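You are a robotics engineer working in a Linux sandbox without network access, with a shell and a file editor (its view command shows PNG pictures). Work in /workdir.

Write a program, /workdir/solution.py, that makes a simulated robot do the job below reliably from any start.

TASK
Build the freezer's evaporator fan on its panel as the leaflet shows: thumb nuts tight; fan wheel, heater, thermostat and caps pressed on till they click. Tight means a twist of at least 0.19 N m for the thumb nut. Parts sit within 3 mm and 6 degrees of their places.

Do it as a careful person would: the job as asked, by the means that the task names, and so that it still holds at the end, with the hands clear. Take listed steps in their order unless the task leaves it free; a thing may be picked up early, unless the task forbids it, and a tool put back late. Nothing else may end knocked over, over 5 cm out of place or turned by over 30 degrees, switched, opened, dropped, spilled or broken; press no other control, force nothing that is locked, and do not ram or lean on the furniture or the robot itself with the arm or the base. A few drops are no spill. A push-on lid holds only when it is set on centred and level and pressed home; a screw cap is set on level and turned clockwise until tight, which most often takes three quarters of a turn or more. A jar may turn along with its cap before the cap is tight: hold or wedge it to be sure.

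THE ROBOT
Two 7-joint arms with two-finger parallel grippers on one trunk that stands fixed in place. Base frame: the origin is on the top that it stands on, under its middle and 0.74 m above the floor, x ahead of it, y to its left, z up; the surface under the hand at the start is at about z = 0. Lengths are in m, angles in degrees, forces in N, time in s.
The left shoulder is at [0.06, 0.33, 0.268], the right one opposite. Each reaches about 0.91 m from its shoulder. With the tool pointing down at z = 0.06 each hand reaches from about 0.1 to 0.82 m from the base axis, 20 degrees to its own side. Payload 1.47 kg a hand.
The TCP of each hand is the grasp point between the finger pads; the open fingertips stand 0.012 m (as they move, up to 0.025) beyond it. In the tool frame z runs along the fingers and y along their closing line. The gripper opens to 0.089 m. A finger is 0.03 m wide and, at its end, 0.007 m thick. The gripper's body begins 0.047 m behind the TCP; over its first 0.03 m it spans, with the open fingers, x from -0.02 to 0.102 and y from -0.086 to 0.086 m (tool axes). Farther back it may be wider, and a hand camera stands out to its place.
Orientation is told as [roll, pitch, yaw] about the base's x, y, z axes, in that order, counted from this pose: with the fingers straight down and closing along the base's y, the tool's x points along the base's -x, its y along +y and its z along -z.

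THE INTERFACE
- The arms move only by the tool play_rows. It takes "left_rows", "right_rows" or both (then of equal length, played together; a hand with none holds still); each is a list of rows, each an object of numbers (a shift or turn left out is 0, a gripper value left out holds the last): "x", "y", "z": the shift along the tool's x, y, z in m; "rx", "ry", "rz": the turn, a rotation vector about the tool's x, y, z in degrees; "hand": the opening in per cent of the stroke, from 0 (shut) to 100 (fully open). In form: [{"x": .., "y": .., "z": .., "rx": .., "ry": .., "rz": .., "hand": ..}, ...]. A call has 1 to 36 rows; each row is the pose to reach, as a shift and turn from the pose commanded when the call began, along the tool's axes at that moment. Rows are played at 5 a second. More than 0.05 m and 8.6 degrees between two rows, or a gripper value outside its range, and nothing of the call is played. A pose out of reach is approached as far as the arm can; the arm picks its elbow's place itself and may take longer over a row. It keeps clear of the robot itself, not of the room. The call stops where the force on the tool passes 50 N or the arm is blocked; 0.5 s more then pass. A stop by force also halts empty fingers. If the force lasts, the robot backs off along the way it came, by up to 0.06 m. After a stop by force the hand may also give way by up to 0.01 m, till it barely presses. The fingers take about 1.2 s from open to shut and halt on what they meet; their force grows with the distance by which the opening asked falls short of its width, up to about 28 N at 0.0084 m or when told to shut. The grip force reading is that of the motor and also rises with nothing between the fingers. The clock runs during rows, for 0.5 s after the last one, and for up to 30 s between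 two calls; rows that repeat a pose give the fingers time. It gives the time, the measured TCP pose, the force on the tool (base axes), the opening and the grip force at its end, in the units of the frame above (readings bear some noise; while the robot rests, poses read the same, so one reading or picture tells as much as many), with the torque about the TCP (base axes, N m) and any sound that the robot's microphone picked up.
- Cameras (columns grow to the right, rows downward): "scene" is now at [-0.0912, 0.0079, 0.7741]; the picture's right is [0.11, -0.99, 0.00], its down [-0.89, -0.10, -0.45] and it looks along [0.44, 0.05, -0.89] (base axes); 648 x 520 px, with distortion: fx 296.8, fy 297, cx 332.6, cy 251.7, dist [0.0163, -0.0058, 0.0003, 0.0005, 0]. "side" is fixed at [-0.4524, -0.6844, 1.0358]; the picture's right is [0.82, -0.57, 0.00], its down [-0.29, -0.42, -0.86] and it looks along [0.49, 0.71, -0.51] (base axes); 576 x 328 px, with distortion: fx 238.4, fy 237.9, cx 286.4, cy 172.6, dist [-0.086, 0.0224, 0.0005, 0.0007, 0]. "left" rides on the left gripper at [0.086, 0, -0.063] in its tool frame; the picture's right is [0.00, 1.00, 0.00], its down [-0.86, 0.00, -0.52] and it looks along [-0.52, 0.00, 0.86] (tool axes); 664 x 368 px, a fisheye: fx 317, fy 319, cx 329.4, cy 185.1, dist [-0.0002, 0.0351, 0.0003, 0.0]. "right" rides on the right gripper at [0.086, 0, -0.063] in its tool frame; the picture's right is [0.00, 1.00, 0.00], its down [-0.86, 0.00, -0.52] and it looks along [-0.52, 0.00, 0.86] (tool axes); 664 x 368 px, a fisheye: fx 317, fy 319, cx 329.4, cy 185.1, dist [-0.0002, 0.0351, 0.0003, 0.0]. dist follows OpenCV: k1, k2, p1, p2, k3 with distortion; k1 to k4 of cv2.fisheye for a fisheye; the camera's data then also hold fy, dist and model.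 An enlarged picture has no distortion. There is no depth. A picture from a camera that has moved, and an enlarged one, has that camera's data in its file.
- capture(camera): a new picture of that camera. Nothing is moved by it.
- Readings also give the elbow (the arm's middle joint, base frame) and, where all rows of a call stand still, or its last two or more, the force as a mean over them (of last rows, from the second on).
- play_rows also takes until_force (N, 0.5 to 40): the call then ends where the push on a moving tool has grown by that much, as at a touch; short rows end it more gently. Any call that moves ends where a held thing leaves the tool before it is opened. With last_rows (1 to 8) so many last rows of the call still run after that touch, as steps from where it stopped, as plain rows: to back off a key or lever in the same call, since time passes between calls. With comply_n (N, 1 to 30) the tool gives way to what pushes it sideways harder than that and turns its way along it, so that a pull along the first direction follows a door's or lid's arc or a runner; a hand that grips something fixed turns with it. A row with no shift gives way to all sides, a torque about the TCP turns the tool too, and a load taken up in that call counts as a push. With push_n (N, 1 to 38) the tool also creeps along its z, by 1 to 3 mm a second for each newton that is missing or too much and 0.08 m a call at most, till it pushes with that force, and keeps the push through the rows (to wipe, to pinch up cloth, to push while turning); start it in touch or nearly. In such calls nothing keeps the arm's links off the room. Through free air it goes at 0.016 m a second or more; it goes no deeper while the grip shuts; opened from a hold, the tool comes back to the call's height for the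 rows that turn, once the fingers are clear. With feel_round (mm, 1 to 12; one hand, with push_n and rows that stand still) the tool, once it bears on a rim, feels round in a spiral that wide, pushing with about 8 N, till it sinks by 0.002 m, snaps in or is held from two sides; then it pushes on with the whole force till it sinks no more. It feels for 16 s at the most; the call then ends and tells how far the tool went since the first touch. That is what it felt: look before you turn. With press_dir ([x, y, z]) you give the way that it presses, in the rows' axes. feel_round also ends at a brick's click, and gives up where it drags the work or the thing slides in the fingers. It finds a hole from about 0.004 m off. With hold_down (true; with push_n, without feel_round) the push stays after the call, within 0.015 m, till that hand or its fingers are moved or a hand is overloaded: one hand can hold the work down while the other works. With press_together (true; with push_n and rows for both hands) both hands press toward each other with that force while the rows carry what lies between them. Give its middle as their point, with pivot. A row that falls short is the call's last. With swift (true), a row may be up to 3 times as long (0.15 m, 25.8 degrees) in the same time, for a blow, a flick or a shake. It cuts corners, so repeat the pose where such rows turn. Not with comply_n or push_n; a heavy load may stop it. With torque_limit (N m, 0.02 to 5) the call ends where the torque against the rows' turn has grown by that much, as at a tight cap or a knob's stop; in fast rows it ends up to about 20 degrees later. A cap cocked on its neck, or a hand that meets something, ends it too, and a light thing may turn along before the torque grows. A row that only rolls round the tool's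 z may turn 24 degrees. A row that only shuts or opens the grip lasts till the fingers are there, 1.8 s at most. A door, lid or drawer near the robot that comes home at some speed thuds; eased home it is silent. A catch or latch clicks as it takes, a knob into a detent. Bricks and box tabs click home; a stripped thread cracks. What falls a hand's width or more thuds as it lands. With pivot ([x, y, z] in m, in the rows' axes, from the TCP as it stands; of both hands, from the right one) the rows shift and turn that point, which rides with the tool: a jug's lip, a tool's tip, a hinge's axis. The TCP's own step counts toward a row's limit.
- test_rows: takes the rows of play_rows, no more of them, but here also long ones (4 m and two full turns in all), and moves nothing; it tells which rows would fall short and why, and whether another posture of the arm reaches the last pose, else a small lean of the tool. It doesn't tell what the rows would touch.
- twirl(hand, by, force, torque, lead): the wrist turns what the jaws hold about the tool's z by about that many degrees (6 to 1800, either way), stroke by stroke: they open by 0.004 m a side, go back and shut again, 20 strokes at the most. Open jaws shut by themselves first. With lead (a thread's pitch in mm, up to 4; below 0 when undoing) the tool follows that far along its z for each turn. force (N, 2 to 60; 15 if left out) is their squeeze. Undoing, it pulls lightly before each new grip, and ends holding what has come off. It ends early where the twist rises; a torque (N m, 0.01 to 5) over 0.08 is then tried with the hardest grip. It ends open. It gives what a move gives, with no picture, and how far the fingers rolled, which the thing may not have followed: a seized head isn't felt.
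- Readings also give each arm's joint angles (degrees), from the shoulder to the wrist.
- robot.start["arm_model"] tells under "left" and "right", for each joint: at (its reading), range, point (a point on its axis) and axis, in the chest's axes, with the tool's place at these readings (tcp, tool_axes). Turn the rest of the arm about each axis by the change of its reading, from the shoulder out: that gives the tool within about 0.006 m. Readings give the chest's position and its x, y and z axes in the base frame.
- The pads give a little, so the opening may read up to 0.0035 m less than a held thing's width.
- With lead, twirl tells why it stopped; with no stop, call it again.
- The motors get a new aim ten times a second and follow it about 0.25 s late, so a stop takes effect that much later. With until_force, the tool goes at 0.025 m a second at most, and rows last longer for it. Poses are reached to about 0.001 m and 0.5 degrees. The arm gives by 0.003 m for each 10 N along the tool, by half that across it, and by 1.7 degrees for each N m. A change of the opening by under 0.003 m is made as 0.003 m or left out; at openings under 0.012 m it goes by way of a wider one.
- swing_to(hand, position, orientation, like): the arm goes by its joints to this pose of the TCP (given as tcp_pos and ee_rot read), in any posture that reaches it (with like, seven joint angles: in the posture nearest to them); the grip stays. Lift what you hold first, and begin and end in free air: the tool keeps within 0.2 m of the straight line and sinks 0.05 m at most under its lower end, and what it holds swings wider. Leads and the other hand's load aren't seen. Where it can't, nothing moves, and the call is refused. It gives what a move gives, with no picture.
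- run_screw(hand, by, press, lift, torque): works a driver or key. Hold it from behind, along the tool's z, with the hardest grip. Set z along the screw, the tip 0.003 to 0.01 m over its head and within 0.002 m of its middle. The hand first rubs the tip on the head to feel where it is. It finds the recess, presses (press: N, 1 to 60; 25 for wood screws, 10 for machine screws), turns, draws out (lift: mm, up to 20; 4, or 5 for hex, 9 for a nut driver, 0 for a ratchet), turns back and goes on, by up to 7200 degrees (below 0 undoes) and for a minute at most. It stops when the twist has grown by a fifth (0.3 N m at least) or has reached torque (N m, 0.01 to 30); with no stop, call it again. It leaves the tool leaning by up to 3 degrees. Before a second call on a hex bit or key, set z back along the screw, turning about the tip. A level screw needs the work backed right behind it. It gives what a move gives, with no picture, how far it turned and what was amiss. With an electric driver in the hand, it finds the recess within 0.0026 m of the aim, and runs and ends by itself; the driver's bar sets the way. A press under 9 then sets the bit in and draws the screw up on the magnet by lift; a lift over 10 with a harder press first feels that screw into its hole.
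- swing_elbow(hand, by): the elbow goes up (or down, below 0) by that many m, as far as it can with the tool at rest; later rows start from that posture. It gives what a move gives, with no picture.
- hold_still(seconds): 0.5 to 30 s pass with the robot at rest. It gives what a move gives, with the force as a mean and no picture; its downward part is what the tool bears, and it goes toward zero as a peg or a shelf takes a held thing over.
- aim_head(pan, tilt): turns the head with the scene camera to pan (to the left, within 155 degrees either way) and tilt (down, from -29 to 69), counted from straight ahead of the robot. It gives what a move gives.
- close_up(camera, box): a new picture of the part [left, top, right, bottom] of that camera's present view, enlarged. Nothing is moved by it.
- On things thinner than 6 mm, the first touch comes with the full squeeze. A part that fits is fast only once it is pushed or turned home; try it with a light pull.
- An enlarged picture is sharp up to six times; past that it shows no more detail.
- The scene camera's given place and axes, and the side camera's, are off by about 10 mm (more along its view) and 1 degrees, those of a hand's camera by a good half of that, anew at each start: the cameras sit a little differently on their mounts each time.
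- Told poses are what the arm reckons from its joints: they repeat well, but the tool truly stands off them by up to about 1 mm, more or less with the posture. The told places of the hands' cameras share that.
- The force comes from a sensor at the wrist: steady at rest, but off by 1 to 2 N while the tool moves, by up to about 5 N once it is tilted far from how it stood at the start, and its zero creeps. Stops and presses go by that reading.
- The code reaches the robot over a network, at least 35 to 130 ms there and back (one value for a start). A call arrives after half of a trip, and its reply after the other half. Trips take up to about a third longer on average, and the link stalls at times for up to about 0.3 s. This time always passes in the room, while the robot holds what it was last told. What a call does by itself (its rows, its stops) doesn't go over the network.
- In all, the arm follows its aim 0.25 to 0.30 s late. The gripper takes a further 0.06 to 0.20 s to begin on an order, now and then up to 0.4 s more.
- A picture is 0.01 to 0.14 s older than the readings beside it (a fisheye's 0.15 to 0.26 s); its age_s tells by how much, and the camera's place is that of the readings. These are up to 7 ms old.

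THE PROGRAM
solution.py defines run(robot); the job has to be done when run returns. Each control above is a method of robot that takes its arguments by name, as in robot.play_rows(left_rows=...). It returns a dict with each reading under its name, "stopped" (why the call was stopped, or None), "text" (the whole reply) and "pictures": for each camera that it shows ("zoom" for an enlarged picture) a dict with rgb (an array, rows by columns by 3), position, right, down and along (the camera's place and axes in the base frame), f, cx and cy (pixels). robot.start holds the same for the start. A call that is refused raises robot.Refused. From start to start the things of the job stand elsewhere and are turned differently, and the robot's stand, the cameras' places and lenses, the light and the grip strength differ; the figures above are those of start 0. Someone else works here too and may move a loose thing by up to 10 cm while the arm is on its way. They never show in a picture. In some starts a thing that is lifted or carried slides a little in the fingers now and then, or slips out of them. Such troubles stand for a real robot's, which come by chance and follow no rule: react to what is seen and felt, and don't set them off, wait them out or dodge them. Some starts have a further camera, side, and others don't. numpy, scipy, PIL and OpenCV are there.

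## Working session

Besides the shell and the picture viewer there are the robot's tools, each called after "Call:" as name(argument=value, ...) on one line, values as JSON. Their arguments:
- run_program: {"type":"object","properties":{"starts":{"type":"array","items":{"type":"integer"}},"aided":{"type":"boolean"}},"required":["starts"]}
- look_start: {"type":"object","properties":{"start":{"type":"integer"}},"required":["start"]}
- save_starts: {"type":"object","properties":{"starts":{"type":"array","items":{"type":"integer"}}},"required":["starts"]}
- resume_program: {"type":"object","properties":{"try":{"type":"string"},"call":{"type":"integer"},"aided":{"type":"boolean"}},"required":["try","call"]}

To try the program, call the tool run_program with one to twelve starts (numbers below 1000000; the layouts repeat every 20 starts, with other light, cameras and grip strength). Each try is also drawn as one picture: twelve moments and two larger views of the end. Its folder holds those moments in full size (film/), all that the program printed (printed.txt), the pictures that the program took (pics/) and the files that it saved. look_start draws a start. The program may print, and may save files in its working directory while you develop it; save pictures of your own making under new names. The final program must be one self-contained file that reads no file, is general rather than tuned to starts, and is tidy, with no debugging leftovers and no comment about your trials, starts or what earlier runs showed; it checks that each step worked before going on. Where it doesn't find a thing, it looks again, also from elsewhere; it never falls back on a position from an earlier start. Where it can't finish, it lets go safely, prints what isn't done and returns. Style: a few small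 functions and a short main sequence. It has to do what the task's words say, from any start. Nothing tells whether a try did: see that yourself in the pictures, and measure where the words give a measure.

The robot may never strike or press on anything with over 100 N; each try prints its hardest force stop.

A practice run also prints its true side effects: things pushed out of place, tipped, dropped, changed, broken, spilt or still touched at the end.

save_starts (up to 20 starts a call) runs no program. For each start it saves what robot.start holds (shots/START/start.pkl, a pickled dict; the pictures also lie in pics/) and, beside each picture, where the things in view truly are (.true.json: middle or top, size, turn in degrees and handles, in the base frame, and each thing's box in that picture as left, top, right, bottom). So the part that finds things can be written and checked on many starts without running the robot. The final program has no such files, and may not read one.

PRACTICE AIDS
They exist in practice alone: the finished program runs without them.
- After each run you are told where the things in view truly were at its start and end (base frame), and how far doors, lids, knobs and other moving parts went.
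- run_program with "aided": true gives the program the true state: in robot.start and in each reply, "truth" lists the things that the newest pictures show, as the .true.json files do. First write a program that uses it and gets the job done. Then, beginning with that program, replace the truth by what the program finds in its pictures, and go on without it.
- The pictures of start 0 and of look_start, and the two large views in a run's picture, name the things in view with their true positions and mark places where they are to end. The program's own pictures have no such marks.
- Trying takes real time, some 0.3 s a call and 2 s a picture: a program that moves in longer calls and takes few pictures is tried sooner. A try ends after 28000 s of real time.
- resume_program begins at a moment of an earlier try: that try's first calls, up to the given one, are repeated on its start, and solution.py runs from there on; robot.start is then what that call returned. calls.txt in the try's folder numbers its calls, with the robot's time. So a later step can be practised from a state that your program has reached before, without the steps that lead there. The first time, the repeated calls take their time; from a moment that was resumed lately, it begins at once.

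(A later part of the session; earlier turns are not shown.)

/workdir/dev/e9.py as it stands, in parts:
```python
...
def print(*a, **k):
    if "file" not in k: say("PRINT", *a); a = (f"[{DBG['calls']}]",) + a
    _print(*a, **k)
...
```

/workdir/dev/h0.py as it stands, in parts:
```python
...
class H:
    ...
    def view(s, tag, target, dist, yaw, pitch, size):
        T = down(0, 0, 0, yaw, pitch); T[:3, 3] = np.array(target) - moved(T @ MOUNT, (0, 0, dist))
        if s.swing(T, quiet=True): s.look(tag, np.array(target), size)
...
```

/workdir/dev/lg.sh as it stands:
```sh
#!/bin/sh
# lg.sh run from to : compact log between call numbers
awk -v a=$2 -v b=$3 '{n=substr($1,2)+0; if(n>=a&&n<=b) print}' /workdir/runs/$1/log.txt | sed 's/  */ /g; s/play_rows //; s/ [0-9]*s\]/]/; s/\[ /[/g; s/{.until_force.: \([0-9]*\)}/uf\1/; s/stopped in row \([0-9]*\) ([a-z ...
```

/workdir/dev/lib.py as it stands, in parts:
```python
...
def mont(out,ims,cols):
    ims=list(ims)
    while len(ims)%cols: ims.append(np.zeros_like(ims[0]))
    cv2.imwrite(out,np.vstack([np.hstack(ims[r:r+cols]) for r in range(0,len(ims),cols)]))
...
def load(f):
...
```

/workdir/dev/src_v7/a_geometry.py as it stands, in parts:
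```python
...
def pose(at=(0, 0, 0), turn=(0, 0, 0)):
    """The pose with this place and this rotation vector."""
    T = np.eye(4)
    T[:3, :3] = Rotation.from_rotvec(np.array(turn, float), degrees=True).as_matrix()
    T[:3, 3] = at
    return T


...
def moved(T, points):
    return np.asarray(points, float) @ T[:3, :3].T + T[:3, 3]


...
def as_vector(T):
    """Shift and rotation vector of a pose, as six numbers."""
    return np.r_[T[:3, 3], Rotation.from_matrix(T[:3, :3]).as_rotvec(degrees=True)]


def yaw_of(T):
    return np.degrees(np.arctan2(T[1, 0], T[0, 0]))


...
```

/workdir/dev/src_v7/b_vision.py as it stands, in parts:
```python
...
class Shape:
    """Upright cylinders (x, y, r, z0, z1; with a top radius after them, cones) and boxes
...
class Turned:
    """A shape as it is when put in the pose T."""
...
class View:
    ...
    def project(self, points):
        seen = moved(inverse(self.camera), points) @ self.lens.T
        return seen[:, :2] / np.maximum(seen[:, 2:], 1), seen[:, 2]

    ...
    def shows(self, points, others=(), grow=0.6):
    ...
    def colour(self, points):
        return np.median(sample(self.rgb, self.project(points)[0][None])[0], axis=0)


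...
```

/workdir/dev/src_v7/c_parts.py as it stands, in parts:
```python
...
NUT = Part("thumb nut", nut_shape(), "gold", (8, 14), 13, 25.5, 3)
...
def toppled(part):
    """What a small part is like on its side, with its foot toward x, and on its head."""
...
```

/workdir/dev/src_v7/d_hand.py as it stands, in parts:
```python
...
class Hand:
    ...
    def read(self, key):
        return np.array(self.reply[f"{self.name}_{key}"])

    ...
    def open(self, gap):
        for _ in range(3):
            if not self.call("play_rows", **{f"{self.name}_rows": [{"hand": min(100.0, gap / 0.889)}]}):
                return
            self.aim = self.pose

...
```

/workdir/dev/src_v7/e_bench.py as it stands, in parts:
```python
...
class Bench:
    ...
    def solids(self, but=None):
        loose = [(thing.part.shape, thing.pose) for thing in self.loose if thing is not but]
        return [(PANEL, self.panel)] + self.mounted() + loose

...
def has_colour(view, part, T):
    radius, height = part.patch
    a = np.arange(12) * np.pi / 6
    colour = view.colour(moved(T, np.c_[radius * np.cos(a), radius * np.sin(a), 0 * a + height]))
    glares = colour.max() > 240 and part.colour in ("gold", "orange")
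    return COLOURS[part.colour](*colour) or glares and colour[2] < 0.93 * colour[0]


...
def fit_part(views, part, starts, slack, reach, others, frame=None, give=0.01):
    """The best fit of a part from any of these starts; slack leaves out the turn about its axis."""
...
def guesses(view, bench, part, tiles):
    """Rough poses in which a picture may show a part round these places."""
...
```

View /workdir/viz/a.png

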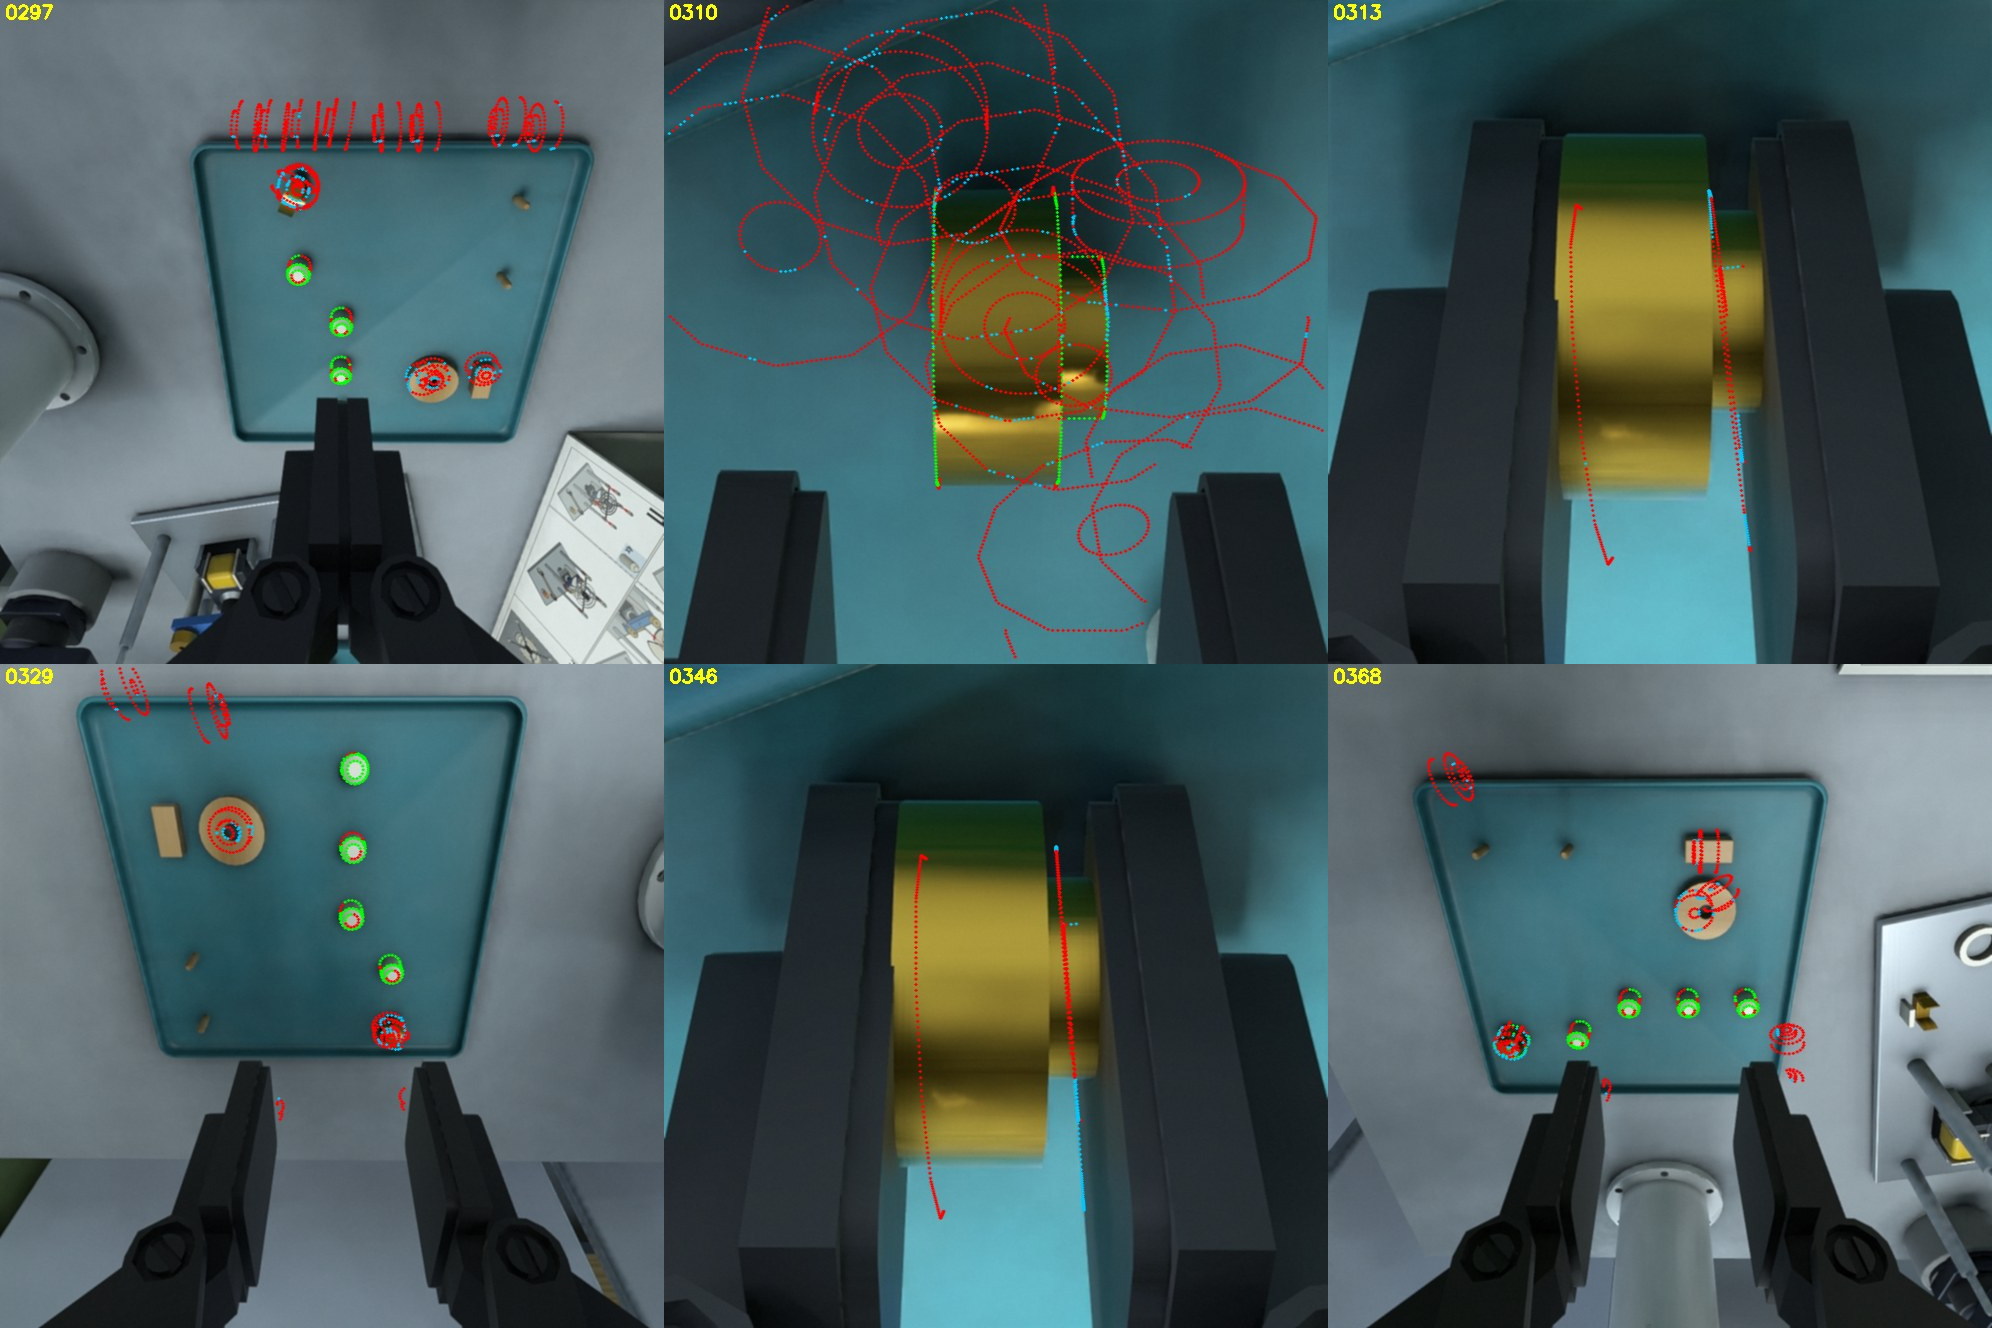

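```bash
cd /workdir; cat /tmp/t5.py; cat dev/lib.py; cat dev/debug.py | head -120; sh dev/lg.sh 036_start41 379 445 120 | grep -v "fit thumb" | head -70
```

```text
__name__='x'; exec(open('/tmp/t1.py').read())
for r,ns,at in (('033_start5',range(163,204),(282,419)),('032_start5',range(159,242),(283,418))):
  for n in ns:
    f=f'runs/{r}/v{n:04d}.pkl'
    if not os.path.exists(f): continue
    v=load(f); b=v.bench; b.upset={NUT.name}; b.failed=[]
    b.loose=[t for t in b.loose if np.hypot(*(t.pose[:2,3]-at))>15]
    if v.held: continue
    sightings=_s
    c=candidates(v,b,NUT.name,[np.array(at)])
    print(f,round(v.tool[2,3]),[f"{s:.2f} {t.part.lean} {np.round(t.pose[:2,3])} {yaw_of(t.pose):.0f}" for s,t in c[:3]])
import glob,pickle,os
for _f in sorted(glob.glob('/workdir/src/[a-z]_*.py')): exec(compile(open(_f).read(),_f,'exec'))
np.set_printoptions(precision=2,suppress=True,linewidth=200)
def told(p):
    T=np.eye(4); T[:3,:3]=Rotation.from_matrix(np.c_[p['right'],p['down'],p['along']]).as_matrix(); T[:3,3]=np.array(p['position'])*1000; return T
def toolpose(st,h):
    T=np.eye(4); T[:3,:3]=Rotation.from_euler('xyz',st[h+'_ee_rot'],degrees=True).as_matrix()@np.diag([-1.,1,-1]); T[:3,3]=np.array(st[h+'_tcp_pos'])*1000; return T
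def draw(view,items,up=2,step=1.5,img=None):
    im=cv2.resize(view.rgb[...,::-1].astype(np.uint8),None,fx=up,fy=up,interpolation=cv2.INTER_CUBIC) if img is None else img
    for k,(s,T) in enumerate(items):
        P,px,n=view.edges(s,T,step,[it for j,it in enumerate(items) if j!=k])
        if not len(P): continue
        off,st=view.nearest_edges(px,n,2.5)
        for p,o,t in zip(px,off,st):
            cv2.circle(im,tuple(np.round(((p+.5)*up-.5)*16).astype(int)),12,(0,255,0) if t>0 and abs(o)<1.3 else (0,0,255),-1,cv2.LINE_AA,4)
    return im
def mont(out,ims,cols):
    ims=list(ims)
    while len(ims)%cols: ims.append(np.zeros_like(ims[0]))
    cv2.imwrite(out,np.vstack([np.hstack(ims[r:r+cols]) for r in range(0,len(ims),cols)]))
def refine(model,th,free,V,Ts,slack,reaches=(3,2,1.5,1,.7,.5,.4,.4),others=lambda i:(),shared=False,stepmm=1.5,thprior=3.):
    """joint fit of model numbers and poses"""
    th=dict(th); Ts=[T.copy() for T in Ts]; T0=[T.copy() for T in Ts]; nf=len(free); nv=1 if shared else len(V)
    for reach in reaches:
        H=np.zeros((nf+6*nv,)*2); g=np.zeros(nf+6*nv); S=model(th); Sd=[model({**th,k:th[k]+1e-4}) for k in free]; hits=[]
        for i,(v,T) in enumerate(zip(V,Ts)):
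            eye=moved(inverse(T),v.camera[:3,3]); P,Dn=S.edges(eye,stepmm)
            ok=~S.hides(P,eye,-.2); ok[ok]=v.shows(moved(T,P[ok]),others(i))
            X=moved(T,P[ok]); px,dep=v.project(X); al=unit(v.project(X+.1*Dn[ok]@T[:3,:3].T)[0]-px); n=np.c_[-al[:,1],al[:,0]]
            span=max(2.5,reach*v.lens[0,0]/np.median(dep)); off,st=v.nearest_edges(px,n,span)
            pull=np.array([((v.project(X+.01*a)[0]-px)*n).sum(1)/.01 for a in np.eye(3)]).T
            J=np.zeros((len(X),nf+6*nv)); o=nf+(0 if shared else 6*i)
            J[:,o:o+6]=np.c_[pull,np.radians(np.cross(X-T[:3,3],pull))]
            for k,s in enumerate(Sd):
                P2=s.edges(eye,stepmm)[0]
                if len(P2)==len(P): J[:,k]=(((P2-P)[ok]@T[:3,:3].T)*pull).sum(1)/1e-4
            w=np.minimum(st/8,1)/(1+(off/(.35*span))**2)/(.6*span)**2
            H+=J.T@(J*w[:,None]); g+=J.T@(w*off); hits.append(((st>0)&(abs(off)<1.3)).mean())
        H[:nf,:nf]+=np.eye(nf)/thprior**2
        for i in range(nv):
            o=nf+6*i; pr=np.diag(1/np.square(np.array(slack,float))); H[o:o+6,o:o+6]+=pr
            g[o:o+6]-=pr@np.r_[Ts[i][:3,3]-T0[i][:3,3],as_vector(Ts[i]@inverse(T0[i]))[3:]]
        d=np.linalg.solve(H,g)
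        for k,key in enumerate(free): th[key]+=d[k]
        for i in range(len(V)):
            o=nf+(0 if shared else 6*i); F=pose(Ts[i][:3,3]); Ts[i]=F@pose(d[o:o+3],d[o+3:o+6])@inverse(F)@Ts[i]
    sd=np.sqrt(np.diag(np.linalg.inv(H)))
    print(', '.join(f'{k}={th[k]:.2f}({s:.2f})' for k,s in zip(free,sd))); print('hits',np.round(hits,2))
    return th,Ts
_dbg=open('/workdir/dev/debug.py').read(); exec(_dbg[_dbg.index('def _unpack'):_dbg.index('def dump_state')])
def load(f):
    d=pickle.load(open(f,'rb')); L=d['lens']; st=d['state']
    b=Bench(); vars(b).update(_unpack(st['bench'])); hs=[_unpack(h) for h in st['hands']]
    h=min(hs,key=lambda h:apart(h['aim'],d['tool']))
    gap=max(d['gap'],h['part'].width) if h['part'] else d['gap']
    v=View(dict(rgb=cv2.imdecode(d['png'],1)[...,::-1],f=L[0,0],cx=L[0,2],cy=L[1,2]),d['camera'],[(Shape(bulk=gripper(gap)[:10]),d['tool'])])
    v.tool,v.bench,v.hand,v.file,v.gap=d['tool'],b,h,f,d['gap']
    v.held=[(h['part'].shape,d['tool']@h['held'])] if h['part'] else []
    return v
def logged(runs,pat):
    import re
    out=[]
    for r in runs:
        for l in open(f'/workdir/runs/{r}/log.txt'):
            m=re.match(r'\[(\d+) \d+s\]\s+fit (%s) ([\d.]+)/(\d+) \[(.*?)\]'%pat,l)
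            if m and os.path.exists(f'/workdir/runs/{r}/v{int(m[1]):04d}.pkl'):
                x=np.array(m[5].split(),float); out.append((f'/workdir/runs/{r}/v{int(m[1]):04d}.pkl',pose(x[:3],x[3:]),float(m[3])))
    return out


# ================================================================ development hooks
import re, pickle, base64, zlib, os
np.set_printoptions(precision=2, suppress=True, linewidth=220)
DBG = {"n": 0, "calls": 0, "pics": True, "last": None, "items": [], "t": 0}
_LOG = open("log.txt", "w", buffering=1)
def say(*a): print(f"[{DBG['calls']} {DBG['t']:.0f}s]", *a, file=_LOG)
def _name(shape):
    for k, v in globals().items():
        if v is shape or (isinstance(v, Part) and v.shape is shape): return k
    return "?"
def _flush():
    v = DBG["last"]
    if v is None or not DBG["pics"]: return
    im = np.ascontiguousarray(v.rgb[..., ::-1].astype(np.uint8)); raw = im.copy()
    for shape, T, others, share in DBG["items"]:
        P, px, n = v.edges(shape, T, 5 * apart(v.camera, T) / v.lens[0, 0], others)
        if not len(P): continue
        off, st = v.nearest_edges(px, n, 2.5)
        for p, o, t in zip(px, off, st):
            cv2.circle(im, tuple(np.round(p * 16).astype(int)), 14, ((0, 255, 0) if share > .45 else (255, 200, 0)) if t > 0 and abs(o) < 1.3 else (0, 0, 255), -1, cv2.LINE_AA, 4)
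    cv2.putText(im, v.tag, (5, 18), 0, .6, (0, 255, 255), 2)
    cv2.imwrite(f"v{v.tag}.jpg", im, [1, 88])
    pickle.dump(dict(png=cv2.imencode(".jpg", raw, [1, 97])[1], lens=v.lens, camera=v.camera, tool=v.tool, gap=v.gap, state=v.state), open(f"v{v.tag}.pkl", "wb"))
    DBG["last"], DBG["items"] = None, []
_look, _fit = Hand.look, fit
def look(self, *a, **k):
    _flush(); v = _look(self, *a, **k); DBG["n"] += 1
    v.tag, v.tool, v.gap, v.state = f"{DBG['calls']:04d}", self.pose, self.gap, dump_state(); DBG["last"] = v; return v
Hand.look = look
def fit(views, shape, start, slack, reach=3.0, others=(), frame=None, give=0.01):
    f = _fit(views, shape, start, slack, reach, others, frame, give)
    if views[-1] is DBG["last"]:
        DBG["items"] = [i for i in DBG["items"] if not (apart(i[1], f.pose) < 12 and (i[0] is shape or i[0] is PANEL))] + [(shape, f.pose, list(others), f.share)]
    if DBG.get("fits", True) and shape is PANEL_DETAILS:
        (_name(shape) in ("PANEL_DETAILS",) or apart(views[-1].camera, start) < 215) and say("   fit", _name(shape), f"{f.share:.2f}/{f.count}", as_vector(f.pose), "d", np.r_[f.pose[:3, 3] - start[:3, 3], as_vector(f.pose @ inverse(start))[3:]])
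    return f
_fit_part = fit_part
def fit_part(views, part, starts, *a, **k):
    f = DBG['lastfit'] = _fit_part(views, part, starts, *a, **k); start = starts[len(starts) // 2 if len(starts) > 20 else 0]
    if views[-1] is DBG["last"]: DBG["items"] = [i for i in DBG["items"] if not (apart(i[1], f.pose) < 15 and i[0] is part.shape)] + [(part.shape, f.pose, list(a[2]), f.share)]
    if DBG.get("fits", True) and apart(views[-1].camera, start) < 215:
        say("   fit", part.name + "~" * (_name(part.shape) == "?"), f"{f.share:.2f}/{f.count}", as_vector(f.pose), "d", np.r_[f.pose[:3, 3] - start[:3, 3], as_vector(f.pose @ inverse(start))[3:]])
    return f
def _pack(v):
    if isinstance(v, Fit): return ("FIT", list(v))
    if isinstance(v, Part):
        if _name(v.shape) != "?": return ("PART", _name(v.shape))
        return ("VARIANT", (_name(v.shape.shape), int(v.shape.T[2, 2] < -.5), dict(width=v.width, shifts=v.shifts, turns=v.turns, tips=v.tips, lean=v.lean)))
    if isinstance(v, Thing): return ("THING", _pack(vars(v)))
    if isinstance(v, Step): return ("STEP", [i for i, s in enumerate(STEPS) if s is v][0])
    if isinstance(v, list): return [_pack(x) for x in v]
    if isinstance(v, dict): return {k: _pack(x) for k, x in v.items() if k not in ("robot", "reply", "other")}
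    return v
def _unpack(v):
    if isinstance(v, tuple) and len(v) == 2 and isinstance(v[0], str) and v[0] == "VARIANT": return replace(toppled(globals()[v[1][0]])[v[1][1]], **v[1][2])
    if isinstance(v, tuple) and len(v) == 2 and isinstance(v[0], str):
        return Fit(*v[1][:3]) if v[0] == "FIT" else globals()[v[1]] if v[0] == "PART" else STEPS[v[1]] if v[0] == "STEP" else Thing(**{k: x for k, x in _unpack(v[1]).items() if k != 'tries'})
    if isinstance(v, list): return [_unpack(x) for x in v]
    if isinstance(v, dict): return {k: _unpack(x) for k, x in v.items()}
    return v
def dump_state():
    if "bench" not in DBG: return None
    return dict(bench=_pack(vars(DBG["bench"])), hands=[_pack(vars(h)) for h in DBG["hands"]], calls=DBG["calls"], done=len(DBG["bench"].done))
def load_state(s, b, hs):
    vars(b).update(_unpack(s["bench"]))
    for h, d in zip(hs, s["hands"]): vars(h).update(_unpack(d))
    DBG["calls"] = s["calls"]
def keep(name): pickle.dump(dump_state(), open(f"s_{name}.pkl", "wb"))
STATE = None
_hinit, _binit = Hand.__init__, Bench.__init__
def hinit(self, *a):
    _hinit(self, *a); DBG.setdefault("hands", []).append(self)
def binit(self, *a):
    _binit(self, *a); DBG["bench"] = self
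Hand.__init__, Bench.__init__ = hinit, binit
class Spy:
    def __init__(s, r): s.r, s.start, s.Refused = r, r.start, r.Refused
    def __getattr__(s, k):
        f = getattr(s.r, k)
        def g(**a):
            DBG["calls"] += 1
            try: r = f(**a)
            except s.r.Refused as e:
                say("REFUSED", k, {x: y for x, y in a.items() if "rows" not in x and x != "like"}, str(e)[:200]); raise
            DBG["t"] = r.get("time", DBG["t"])
            h = a.get("hand") or ("left" if "left_rows" in a else "right")
            extra = [l.split("; the commanded")[0].replace("the force on the tool changed by as much as was asked", "TOUCH") for l in r["text"].split("\n") if not re.match(r"(time|left_|right_|chest|head|left joints|right joints)", l)]
            if k == "test_rows":
                if "short" in r["text"]: say("test", r["text"][:200])
            elif k not in ("close_up", "capture") and (DBG.get("moves", True) or extra):
                say(k, h, {x: y for x, y in a.items() if "rows" not in x and x not in ("like", "hand", "position", "orientation")} or "", np.array(r[h + "_tcp_pos"]) * 1000, r[h + "_ee_rot"], "F", r[h + "_contact_force"], "gap", round(r[h + "_finger_gap"] * 1000, 1),
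                    np.round(r[h + "_joint angles"]).astype(int) if k == "swing_to" else "", *extra)
            return r
        return g
[379] [281.9 449.7 55.3] [-0.1, 0.2, -114.8] F [-0.4, -0.1, 0.0] gap 19.6 
[379] PRINT thumb nut: the fingers missed the part
[380] [281.8 449.6 244.8] [-0.1, 0.2, -114.8] F [-0.1, 0.3, -0.1] gap 19.6 
[382] [281.9 449.7 244.9] [-0.1, 0.1, -114.8] F [-0.4, 0.3, 0.1] gap 34.4 
[383] swing_to [256.4 53.1 245.1] [-0.1, 0.3, 143.0] F [-0.3, 0.0, 0.1] gap 34.4 [53 -26 2 139 1 67 17]
[384] CROWD 20
[385] fit P 0.80/588 [212.02 42.63 -0.02 -0.02 -0.01 12.99] d [0.15 -0.06 0.74 -0.02 -0.04 0. ]
[386] [256.3 53.6 141.4] [-0.1, -0.1, 143.1] F [-0.5, 0.0, 0.5] gap 34.4 
[387] uf5 [256.7 53.2 129.8] [-0.1, 0.0, 143.1] F [-0.4, 0.2, 0.4] gap 34.4 
[388] fit P 0.81/415 [211.68 42.2 0.05 -0.08 0.03 13.1 ] d [-0.33 -0.43 0.07 -0.06 0.04 0.1 ]
[389] SEATED thumb nut none
[389] PRINT thumb nut: the part is not on its seat
[390] [256.5 53. 245.4] [-0.1, 0.1, 143.1] F [-0.5, 0.2, 0.0] gap 34.4 
[392] swing_to [330.1 330.3 244.7] [0.1, 0.0, 90.0] F [-0.5, -0.1, 0.2] gap 34.4 [2 -42 -1 149 -1 72 -89]
[394] swing_to [329.9 459.9 244.5] [0.1, 0.0, 90.0] F [-0.2, 0.1, 0.1] gap 34.4 [-24 -35 -2 145 -1 70 -115]
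[396] swing_to [329.5 199.3 244.7] [0.0, -0.2, 89.9] F [-0.3, 0.2, -0.1] gap 34.4 [26 -35 0 145 0 70 -64]
[398] swing_to [419.9 330.2 244.9] [0.2, 0.1, -180.0] F [-0.6, 0.3, -0.1] gap 34.4 [0 -22 0 136 0 66 0]
[400] swing_to [299.7 420.3 244.8] [-0.1, -0.2, -90.1] F [-0.3, 0.0, 0.1] gap 34.4 [-21 -45 0 151 0 74 69]
[402] swing_to [240.1 520.2 300.6] [-0.2, 0.1, 180.0] F [-0.2, 0.1, -0.3] gap 34.4 [-48 -44 1 142 0 82 -47]
[403] swing_to [329.5 -229.8 244.6] [-0.1, -0.2, -89.9] F [0.8, -0.3, -0.2] gap 88.8 [21 -37 0 147 0 71 -69]
[405] swing_to [330. -111.1 245.4] [-0.1, -0.1, -90.1] F [0.9, -0.6, -0.1] gap 88.8 [38 -24 1 138 0 67 -51]
[407] swing_to [330.5 -359.8 245.6] [-0.1, -0.1, -90.1] F [0.9, -0.2, -0.1] gap 88.8 [-5 -41 -1 149 -1 72 -95]
[409] swing_to [420.5 -259.2 245.1] [0.0, -0.1, 179.9] F [0.7, -0.5, 0.1] gap 88.8 [10 -20 1 134 0 66 11]
[411] swing_to [300. -330.1 245. ] [-0.1, -0.3, 89.9] F [0.7, 0.0, -0.1] gap 88.8 [-2 -49 1 153 1 76 89]
[413] swing_to [330.3 61.2 245.2] [-0.1, -0.1, 90.1] F [0.8, -0.2, -0.1] gap 88.8 [52 0 4 114 0 66 145]
[415] swing_to [330.4 60.7 244.9] [0.0, 0.0, -90.0] F [1.0, -0.4, -0.2] gap 88.8 [48 0 7 114 0 66 -35]
[417] swing_to [330.2 -229.9 244.6] [0.0, 0.1, -90.1] F [0.9, -0.3, 0.0] gap 88.8 [21 -38 0 147 0 70 -69]
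[419] swing_to [329.8 -110.6 244.6] [0.0, 0.0, -90.1] F [0.9, -0.4, -0.2] gap 88.8 [38 -24 1 138 0 67 -51]
[421] swing_to [329.9 -359.7 244.9] [0.0, 0.0, -90.1] F [0.8, -0.3, 0.0] gap 88.8 [-5 -41 -1 149 -1 72 -96]
[423] swing_to [420.3 -260.1 245.2] [0.0, -0.2, -179.9] F [0.6, -0.5, -0.3] gap 88.8 [10 -20 1 134 0 66 11]
[425] swing_to [299.9 -330.4 245.2] [0.0, 0.2, 90.1] F [0.9, -0.4, -0.2] gap 88.8 [-2 -49 1 153 1 76 89]
[427] swing_to [329.3 60.9 245. ] [0.0, 0.0, 90.2] F [0.7, -0.7, -0.6] gap 88.8 [52 0 3 114 0 66 145]
[429] swing_to [329.7 60.2 244.8] [0.1, 0.1, -90.1] F [1.0, -0.3, -0.4] gap 88.8 [48 0 7 114 0 66 -34]
[431] swing_to [239.5 -519.9 300.3] [0.1, 0.2, 179.7] F [0.9, -0.2, -0.1] gap 88.8 [-48 -44 1 142 1 82 -47]
[432] swing_to [330.2 329.4 244.6] [0.2, 0.1, 89.7] F [-0.2, 0.2, -0.4] gap 34.4 [2 -42 -1 149 -1 72 -89]
[434] swing_to [329.6 460.8 245.3] [0.1, 0.2, 90.0] F [-0.1, 0.4, -0.4] gap 34.4 [-23 -35 -2 145 -1 70 -115]
[436] swing_to [330.1 199.9 245. ] [0.1, 0.1, 89.9] F [0.1, 0.4, -0.3] gap 34.4 [26 -35 0 145 0 70 -64]
[438] swing_to [420.1 330.4 244.5] [0.2, 0.0, -180.0] F [0.0, 0.5, -0.1] gap 34.4 [0 -22 0 136 0 66 0]
[440] swing_to [300.2 419.9 244.8] [-0.1, -0.1, -90.0] F [0.3, 0.3, -0.8] gap 34.4 [-21 -45 0 151 0 74 69]
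[441] PRINT Stopped: no thumb nut was found. Not put on: thumb nut, fan wheel, thermostat, heater, grommet, grommet, gro
[442] swing_to [240.3 520.3 299.9] [0.1, 0.2, 179.8] F [0.2, 0.4, -0.5] gap 34.4 [-48 -44 1 141 1 82 -48]
[442] END cpu 288
```

```bash
cd /workdir; cat /tmp/t1.py; cat > /tmp/t6.py <<'E'
__name__='x'; exec(open('dev/lib.py').read())
import sys
ROUND=Shape([(0,0,6.9,0,3.9),(0,0,12.7,4,14)],circles=[(0,0,3.3,0),(0,0,3.3,14)])
on=toppled(NUT)[0]
alt=replace(on,shape=Turned(ROUND,on.shape.T))
def col(view,part,T):
    radius, height = part.patch
    a = np.arange(12) * np.pi / 6
    return view.colour(moved(T, np.c_[radius * np.cos(a), radius * np.sin(a), 0 * a + height])).astype(int)
for r,ns,at in (('036_start41',range(297,442),(286,453)),('033_start5',range(163,204),(282,419)),('032_start5',range(159,242),(283,418))):
  for n in ns:
    f=f'runs/{r}/v{n:04d}.pkl'
    if not os.path.exists(f): continue
    v=load(f); b=v.bench; b.upset={NUT.name}; b.failed=[]
    b.loose=[t for t in b.loose if np.hypot(*(t.pose[:2,3]-at))>15]
    if v.held or not v.shows(np.array([[*at,15.]]))[0]: continue
    out=[]
    for p in (on,alt):
        fits=[fit_part([v],p,[s],(3,3,1.5,.1,.1),3,b.solids()) for s in guesses(v,b,p,[np.array(at)])]
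        fits=sorted([f for f in fits if np.hypot(*(f.pose[:2,3]-at))<14],key=lambda f:-f.share)
        out.append(' '.join(f"{f.share:.2f}/{f.count}@{np.round(f.pose[:2,3]).astype(int)}{yaw_of(f.pose):.0f}" for f in fits[:2])+(f" c{col(v,p,fits[0].pose)}{has_colour(v,p,fits[0].pose)}" if fits else ''))
    print(r[:3],n,round(v.tool[2,3]),' | '.join(out))
E
python3 /tmp/t6.py
```

```text
exec(open('dev/lib.py').read())
import time,sys,glob
class H:
    def __init__(s,v): s.v=v; s.pose=v.tool
    def look(s): return s.v
_s=sightings
def sightings(view,bench,part,tiles):
    r=list(_s(view,bench,part,tiles))
    if r: print('    ',part.name,part.lean,part.period,*[f"{s:.2f}@{np.round(t.pose[:3,3])}/{tilt_of(t.pose):.0f}" for s,t in r[:5]])
    return r
def test(f,part,out=None):
    v=load('runs/'+f+'.pkl'); b=v.bench; b.upset={part.name}; n=set(map(id,b.loose)); t=time.time()
    b.missing=lambda m=b.missing:[p for p in m() if p is part]
    survey(H(v),b); new=[t for t in b.loose if id(t) not in n]
    print(f,part.name,f'{time.time()-t:.1f}s',[(t.part.lean,np.round(t.pose[:3,3]),round(tilt_of(t.pose))) for t in new])
    return draw(v,[(t.part.shape,t.pose) for t in new],1)
if __name__=='__main__':
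  ims=[test('029_start27/v0138',MOTOR),test('031_start3/v0333',MOTOR),test('031_start3/v0335',MOTOR),test('031_start3/v0166',BUSH),test('031_start0/v0042',SPACER),test('031_start0/v0174',NUT),test('031_start0/v0154',NUT)]
  for f in sorted(glob.glob('runs/031_start3/v028[4-9].pkl'))[:1]: ims.append(test(f[5:-4],CAP))
  for f in sorted(glob.glob('runs/031_start3/v039[4-9].pkl'))[:1]: ims.append(test(f[5:-4],GROMMET))
  mont('viz/a.png',ims,3)
036 297 245 0.53/70@[290 456]-24 0.39/85@[290 456]154 c[127 103  29]True | 0.53/79@[291 459]-25 0.40/92@[291 459]155 c[91 77 25]True
036 300 245 0.56/70@[289 456]-23 0.41/82@[289 456]154 c[113  91  27]True | 0.67/79@[288 453]-25 0.48/88@[288 453]155 c[196 177  90]True
036 303 70 0.87/272@[288 453]-24 0.70/354@[288 453]156 c[117 102  38]True | 0.87/296@[288 453]-24 0.72/388@[288 453]156 c[118 103  38]True
036 307 245 0.64/74@[289 456]-25 0.51/82@[288 454]154 c[114  93  28]True | 0.71/83@[288 453]-25 0.51/89@[288 453]155 c[193 174  86]True
036 310 70 0.84/259@[288 452]-24 0.64/284@[288 453]156 c[113  99  35]True | 0.84/290@[287 452]-24 0.67/315@[287 452]156 c[115 100  36]True
036 317 244 0.45/74@[289 460]-23 0.44/71@[290 460]155 c[83 73 23]True | 0.70/77@[286 454]-25 0.48/79@[286 454]155 c[179 160  76]True
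036 329 245 0.64/55@[287 453]154 0.61/70@[286 453]-23 c[88 78 29]True | 0.67/57@[287 453]153 0.61/72@[286 453]-23 c[87 76 28]True
036 333 245 0.59/76@[288 456]-24 0.49/72@[287 455]154 c[101  83  25]True | 0.68/78@[286 454]-25 0.46/78@[286 454]154 c[177 160  79]True
036 336 71 0.82/262@[286 453]-24 0.65/279@[286 454]156 c[101  90  32]True | 0.84/293@[286 453]-24 0.69/308@[286 453]156 c[102  91  32]True
036 340 245 0.59/74@[288 456]-25 0.54/83@[287 456]154 c[112  91  26]True | 0.75/79@[286 453]-25 0.51/88@[286 454]155 c[188 168  81]True
036 343 71 0.83/266@[286 453]-24 0.64/271@[286 453]156 c[119 105  38]True | 0.82/294@[286 453]-24 0.67/301@[286 453]156 c[119 105  38]True
036 350 245 0.57/72@[286 458]-24 0.47/74@[286 457]154 c[105  86  25]True | 0.51/78@[287 460]-24 0.44/80@[287 461]154 c[85 73 24]True
036 362 245 0.64/55@[284 454]153 0.60/70@[284 453]-24 c[91 80 30]True | 0.70/57@[285 454]153 0.65/72@[284 454]-24 c[91 80 30]True
036 364 245 0.56/71@[284 455]-26 0.50/58@[284 454]155 c[132 111  35]True | 0.56/78@[284 454]-26 0.52/64@[284 454]155 c[138 116  37]True
036 366 245 0.75/53@[285 453]156 0.62/68@[285 453]-22 c[75 68 31]True | 0.68/50@[285 453]155 0.58/66@[285 454]-22 c[74 68 33]True
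036 368 245 0.71/72@[285 453]-26 0.65/46@[286 453]153 c[113  99  41]True | 0.71/73@[285 453]-27 0.70/47@[286 453]153 c[113  99  41]True
036 371 245 0.50/70@[284 456]154 0.49/71@[285 457]-24 c[204 184  93]True | 0.67/79@[284 455]-25 0.52/77@[284 455]154 c[200 180  89]True
036 374 71 0.80/249@[284 454]-25 0.62/308@[284 455]155 c[121 106  39]True | 0.83/281@[284 454]-25 0.66/346@[284 454]155 c[117 102  36]True
036 381 245 0.56/70@[284 458]-24 0.46/74@[283 457]153 c[103  83  24]True | 0.68/76@[283 456]-26 0.50/78@[283 456]154 c[183 165  83]True
036 393 245 0.65/55@[283 454]154 0.61/70@[282 454]-23 c[95 83 30]True | 0.73/56@[283 454]153 0.64/72@[282 455]-24 c[95 83 31]True
036 395 244 0.54/71@[283 455]-26 0.47/58@[283 454]153 c[119  98  30]True | 0.59/78@[282 454]-26 0.52/64@[282 454]154 c[133 110  35]True
036 397 245 0.70/53@[283 454]154 0.63/68@[283 454]-23 c[78 71 32]True | 0.67/49@[283 454]154 0.61/66@[283 454]-23 c[78 71 32]True
036 399 245 0.69/72@[284 454]-27 0.67/46@[285 454]153 c[96 85 32]True | 0.70/47@[284 454]153 0.70/73@[284 454]-27 c[96 85 32]True
036 401 245 0.57/89@[284 458]-25 0.45/103@[284 458]154 c[86 74 23]True | 0.52/77@[285 461]-25 0.38/92@[286 462]153 c[82 71 23]True
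036 414 245 0.78/49@[282 455]154 0.67/60@[281 455]-24 c[80 76 44]True | 0.78/40@[282 455]154 0.66/53@[282 455]-24 c[80 77 43]True
036 428 245 0.71/49@[281 455]154 0.67/60@[280 455]-24 c[78 77 43]True | 0.78/40@[281 455]155 0.70/53@[280 454]-24 c[77 77 41]True
036 433 245 0.58/55@[283 455]153 0.57/70@[282 454]-23 c[94 82 31]True | 0.70/56@[283 455]153 0.60/72@[282 455]-23 c[92 81 30]True
036 435 245 0.58/71@[282 456]-26 0.48/58@[282 455]154 c[133 110  35]True | 0.59/78@[282 456]-26 0.52/64@[282 455]154 c[142 118  38]True
036 437 245 0.75/53@[283 454]155 0.60/68@[283 454]-23 c[78 71 32]True | 0.73/49@[283 454]154 0.61/66@[283 454]-22 c[76 72 33]True
036 439 244 0.65/72@[284 454]-27 0.63/46@[284 454]152 c[105  91  35]True | 0.70/47@[284 454]153 0.66/73@[284 454]-26 c[104  90  35]True
036 441 245 0.60/89@[284 458]-25 0.47/103@[284 458]154 c[92 78 27]True | 0.53/79@[285 459]-25 0.40/92@[285 459]154 c[89 77 26]True
033 163 245 0.76/50@[282 414]94 0.66/71@[282 414]-85 c[122  96  36]True | 0.74/54@[282 414]94 0.67/75@[282 414]-85 c[126  99  37]True
033 166 245  | 
033 169 70 0.76/259@[283 415]-84 0.67/332@[283 415]96 c[129 101  34]True | 0.86/283@[282 415]-84 0.67/383@[283 415]96 c[143 114  40]True
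033 173 245  | 
033 174 245  | 
033 176 245 0.76/50@[282 414]94 0.69/71@[282 414]-85 c[116  92  33]True | 0.76/54@[282 415]96 0.68/76@[282 414]-84 c[117  93  34]True
033 179 245  | 
033 182 70 0.81/263@[283 416]-84 0.73/357@[283 416]96 c[125  99  33]True | 0.86/281@[282 416]-84 0.68/387@[283 416]96 c[146 116  40]True
033 189 245  | 
033 191 245 0.72/50@[282 419]94 0.56/71@[282 419]-86 c[102  81  26]True | 0.70/54@[282 419]96 0.58/76@[282 419]-85 c[103  82  26]True
033 194 245  | 
033 197 71 0.76/345@[285 420]-84 0.63/418@[289 420]95 c[60 47 10]True | 0.88/370@[282 420]-84 0.75/440@[282 420]96 c[149 118  42]True
032 159 245 0.76/50@[283 414]108 0.68/73@[284 414]-73 c[101  81  31]True | 0.80/55@[283 414]108 0.71/78@[283 414]-72 c[102  82  31]True
032 162 245 0.68/91@[284 415]-72 0.66/74@[284 415]108 c[100  79  24]True | 0.66/83@[284 415]-72 0.65/65@[284 415]108 c[101  79  24]True
032 165 74 0.83/431@[284 415]-70 0.78/282@[283 416]110 c[160 134  58]True | 0.90/459@[283 416]-71 0.87/309@[283 417]109 c[162 135  59]True
032 169 245  | 
032 172 71 0.83/285@[284 415]-70 0.68/265@[284 415]109 c[151 123  45]True | 0.83/324@[284 415]-70 0.69/291@[283 415]110 c[151 123  45]True
032 186 245  | 
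032 188 245 0.39/59@[286 421]164 0.27/71@[285 421]-9 c[94 75 30]True | 0.58/73@[282 421]7 0.40/62@[282 421]-172 c[115  89  29]True
032 190 245 0.45/73@[283 420]5 0.38/60@[283 420]-176 c[199 170  81]True | 0.46/81@[283 420]5 0.40/68@[283 420]-176 c[195 165  76]True
032 194 245 0.77/73@[283 420]7 0.71/48@[283 420]-173 c[115  93  35]True | 0.76/74@[282 420]6 0.73/48@[283 420]-174 c[115  93  35]True
032 197 245 0.62/69@[283 422]4 0.52/84@[283 422]-176 c[156 119  36]True | 0.62/76@[283 422]4 0.54/91@[283 422]-176 c[156 119  36]True
032 200 70 0.91/344@[282 422]4 0.72/416@[282 422]-176 c[131 109  45]True | 0.90/370@[282 422]4 0.74/441@[282 421]-176 c[132 110  46]True
032 202 246 0.57/75@[282 427]4 0.39/84@[282 427]-177 c[88 69 21]True | 0.65/81@[283 422]4 0.52/90@[283 422]-176 c[144 110  33]True
032 205 245 0.59/71@[282 422]4 0.51/70@[282 424]-177 c[147 111  33]True | 0.59/76@[282 422]4 0.49/77@[282 422]-176 c[146 111  33]True
032 208 72 0.88/343@[283 422]5 0.66/264@[283 422]-175 c[131 110  48]True | 0.87/382@[283 422]5 0.69/287@[283 422]-175 c[131 110  47]True
032 222 245  | 0.57/79@[283 419]-13 0.47/64@[283 419]168 c[174 140  49]True
032 224 245 0.31/59@[285 415]-175 0.29/82@[285 417]11 c[109  84  27]True | 0.48/63@[282 417]170 0.42/76@[282 417]-9 c[114  87  24]True
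032 226 245 0.47/72@[283 418]-11 0.47/77@[283 418]168 c[179 142  50]True | 0.47/80@[283 418]-11 0.46/67@[283 418]168 c[193 158  65]True
032 230 245 0.83/47@[282 417]169 0.70/73@[282 418]-11 c[122  98  37]True | 0.86/49@[282 417]169 0.68/75@[282 418]-11 c[122  98  37]True
032 233 245 0.65/74@[283 422]-11 0.42/85@[283 422]168 c[103  76  22]True | 0.67/81@[283 419]-11 0.50/92@[283 419]169 c[181 147  53]True
032 236 70 0.68/345@[283 423]-11 0.67/416@[283 421]169 c[79 63 18]True | 0.67/373@[283 423]-11 0.60/444@[283 422]169 c[82 66 19]True
```

```bash
cd /workdir; cat > /tmp/t7.py <<'E'
__name__='x'; exec(open('dev/lib.py').read())
ims=[]
for f,at in (('033_start5/v0166',(282,415)),('033_start5/v0173',(282,415)),('033_start5/v0194',(282,419)),('032_start5/v0169',(284,415)),('033_start5/v0169',(282,415)),('033_start5/v0182',(282,415))):
    v=load('runs/'+f+'.pkl'); p=v.project(np.array([[*at,15.]]))[0][0]; print(f,p,v.rgb.shape,as_vector(v.tool))
    im=v.rgb[...,::-1].astype(np.uint8).copy(); cv2.circle(im,tuple(p.astype(int)),30,(0,0,255),1); ims.append(im)
mont('viz/a.png',ims,3)
E
python3 /tmp/t7.py; sh dev/lg.sh 033_start5 160 204 130 | grep -v "fit thumb"
```

```text
033_start5/v0166 [338.09 227.28] (664, 664, 3) [282.3  416.4  244.8  179.76   6.91  -0.15]
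033_start5/v0173 [333.99 235.48] (664, 664, 3) [287.6  413.9  244.6  179.74   9.73   0.  ]
033_start5/v0194 [339.48 227.81] (664, 664, 3) [282.1  421.3  244.6  179.74   7.53   0.01]
032_start5/v0169 [334.37 228.14] (664, 664, 3) [ 283.9   413.4   245.1  -177.32  -30.63   -0.46]
033_start5/v0169 [361.41 313.93] (664, 664, 3) [281.1  417.    70.4  179.79   8.79   0.  ]
033_start5/v0182 [362.54 311.28] (664, 664, 3) [280.9  417.4   70.3  179.68   8.63  -0.31]
[160] swing_to [286. 420. 245.] [0.0, -0.1, -179.9] F [0.5, 0.1, 0.0] gap 35.1 [-21 -48 -1 153 0 76 -21]
[162] swing_to [330.5 329.5 245.1] [0.2, -0.3, 89.9] F [0.3, 0.2, 0.0] gap 35.1 [2 -41 -1 149 -1 72 -89]
[163] SEEN thumb nut lean -20 period 360 0.76@[282. 416. 4.]
[163] PRINT EXP thumb nut 0 [(-20, 360, [282.0, 416.0, 4.0], 0)]
[163] PRINT thumb nut: the arm can't get there
[163] PRINT EXP thumb nut 1 [(-20, 360, [282.0, 416.0, 4.0], 0)]
[163] PRINT thumb nut: the arm can't get there
[163] PRINT EXP thumb nut 2 [(-20, 360, [282.0, 416.0, 4.0], 0)]
[164] swing_to [282.3 416.4 244.8] [0.1, -0.1, -175.6] F [0.3, 0.3, -0.1] gap 35.1 [-22 -49 0 153 0 76 -17]
[165] CROWD 4
[167] [282.3 416.4 244.7] [0.1, -0.1, -175.8] F [0.4, 0.3, 0.0] gap 23.1 
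[168] [281.1 417. 70.4] [0.0, 0.0, -174.4] F [0.4, 0.3, 0.3] gap 23.1 
[169] SEEN thumb nut lean -20 period 360 0.76@[282. 413. 3.]
[169] PRINT thumb nut: the part lies otherwise than it seemed
[170] [281.5 417.4 245.3] [0.0, 0.1, -174.3] F [0.4, 0.3, 0.0] gap 23.1 
[170] PRINT EXP thumb nut 3 [(-20, 360, [282.0, 413.0, 3.0], 0)]
[171] swing_to [287.6 413.9 244.6] [0.0, 0.0, -173.8] F [0.2, 0.2, 0.1] gap 23.1 [-20 -48 -1 153 0 76 -14]
[172] CROWD 3
[173] PRINT thumb nut: things no longer lie as they did
[175] swing_to [330.3 329.8 244.8] [0.1, -0.2, 89.9] F [0.3, 0.3, 0.1] gap 23.1 [2 -42 -1 149 -1 72 -89]
[176] SEEN thumb nut lean -20 period 360 0.60@[282. 417. 4.]
[176] PRINT EXP thumb nut 4 [(-20, 360, [282.0, 417.0, 4.0], 0)]
[177] swing_to [281.7 416.8 245. ] [0.2, -0.2, -175.3] F [0.3, 0.1, 0.2] gap 23.1 [-22 -49 0 153 0 76 -17]
[178] CROWD 3
[180] [281.9 416.6 244.9] [0.1, -0.2, -175.4] F [0.5, 0.0, 0.1] gap 23.1 
[181] [280.9 417.4 70.3] [0.1, -0.2, -174.5] F [0.3, 0.1, 0.4] gap 23.1 
[182] SEEN thumb nut lean -20 period 360 0.63@[283. 414. 3.]
[183] uf6 [282.6 417.8 30. ] [-0.4, -0.1, -174.0] F [0.3, 0.2, 0.4] gap 23.1 
[184] [282.6 417.8 30. ] [-0.4, -0.1, -174.0] F [0.2, 0.3, 0.5] gap 14.1 
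[186] [282.6 417.7 29.9] [-0.4, -0.1, -174.0] F [0.3, 0.1, 0.3] gap 19.5 
[187] [282.3 417.6 54.6] [-0.4, -0.1, -174.0] F [0.3, 0.2, 0.3] gap 19.5 
[187] PRINT thumb nut: the fingers missed the part
[188] [282.6 417. 245.1] [-0.4, -0.1, -174.0] F [0.4, 0.3, 0.0] gap 19.5 
[190] swing_to [329.9 329.9 244.9] [0.2, -0.2, 90.0] F [0.4, 0.5, 0.2] gap 19.5 [2 -42 -1 149 -1 73 -89]
[191] SEEN thumb nut lean -20 period 360 0.52@[282. 421. 4.]
[191] PRINT EXP thumb nut 5 [(-20, 360, [282.0, 421.0, 4.0], 0)]
[192] swing_to [282.1 421.3 244.6] [0.1, 0.0, -175.2] F [0.5, 0.2, 0.2] gap 19.5 [-22 -49 0 153 0 76 -18]
[193] CROWD 4
[195] [282.3 421.1 244.8] [0.1, 0.0, -175.3] F [0.4, 0.0, 0.0] gap 22.5 
[196] [280.4 421.5 70.8] [0.2, 0.0, -174.1] F [0.5, 0.2, 0.1] gap 22.5 
[197] SEEN thumb nut lean -20 period 360 0.70@[283. 418. 4.]
[198] uf6 [281.9 420.6 30. ] [-0.3, 0.0, -174.1] F [0.3, 0.2, 0.2] gap 22.5 
[199] [282.9 420.7 30. ] [-0.3, 0.1, -174.1] F [0.6, 0.2, 0.1] gap 14.1 
[201] [282.9 420.7 30. ] [-0.3, 0.1, -174.1] F [0.6, 0.3, 0.0] gap 19.5 
[202] [282.6 420.7 54.8] [-0.3, 0.1, -174.1] F [0.4, 0.3, 0.0] gap 19.5 
[202] PRINT thumb nut: the fingers missed the part
[203] [282.3 421.2 245.1] [-0.4, 0.1, -174.1] F [0.6, 0.3, 0.1] gap 19.5 
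```

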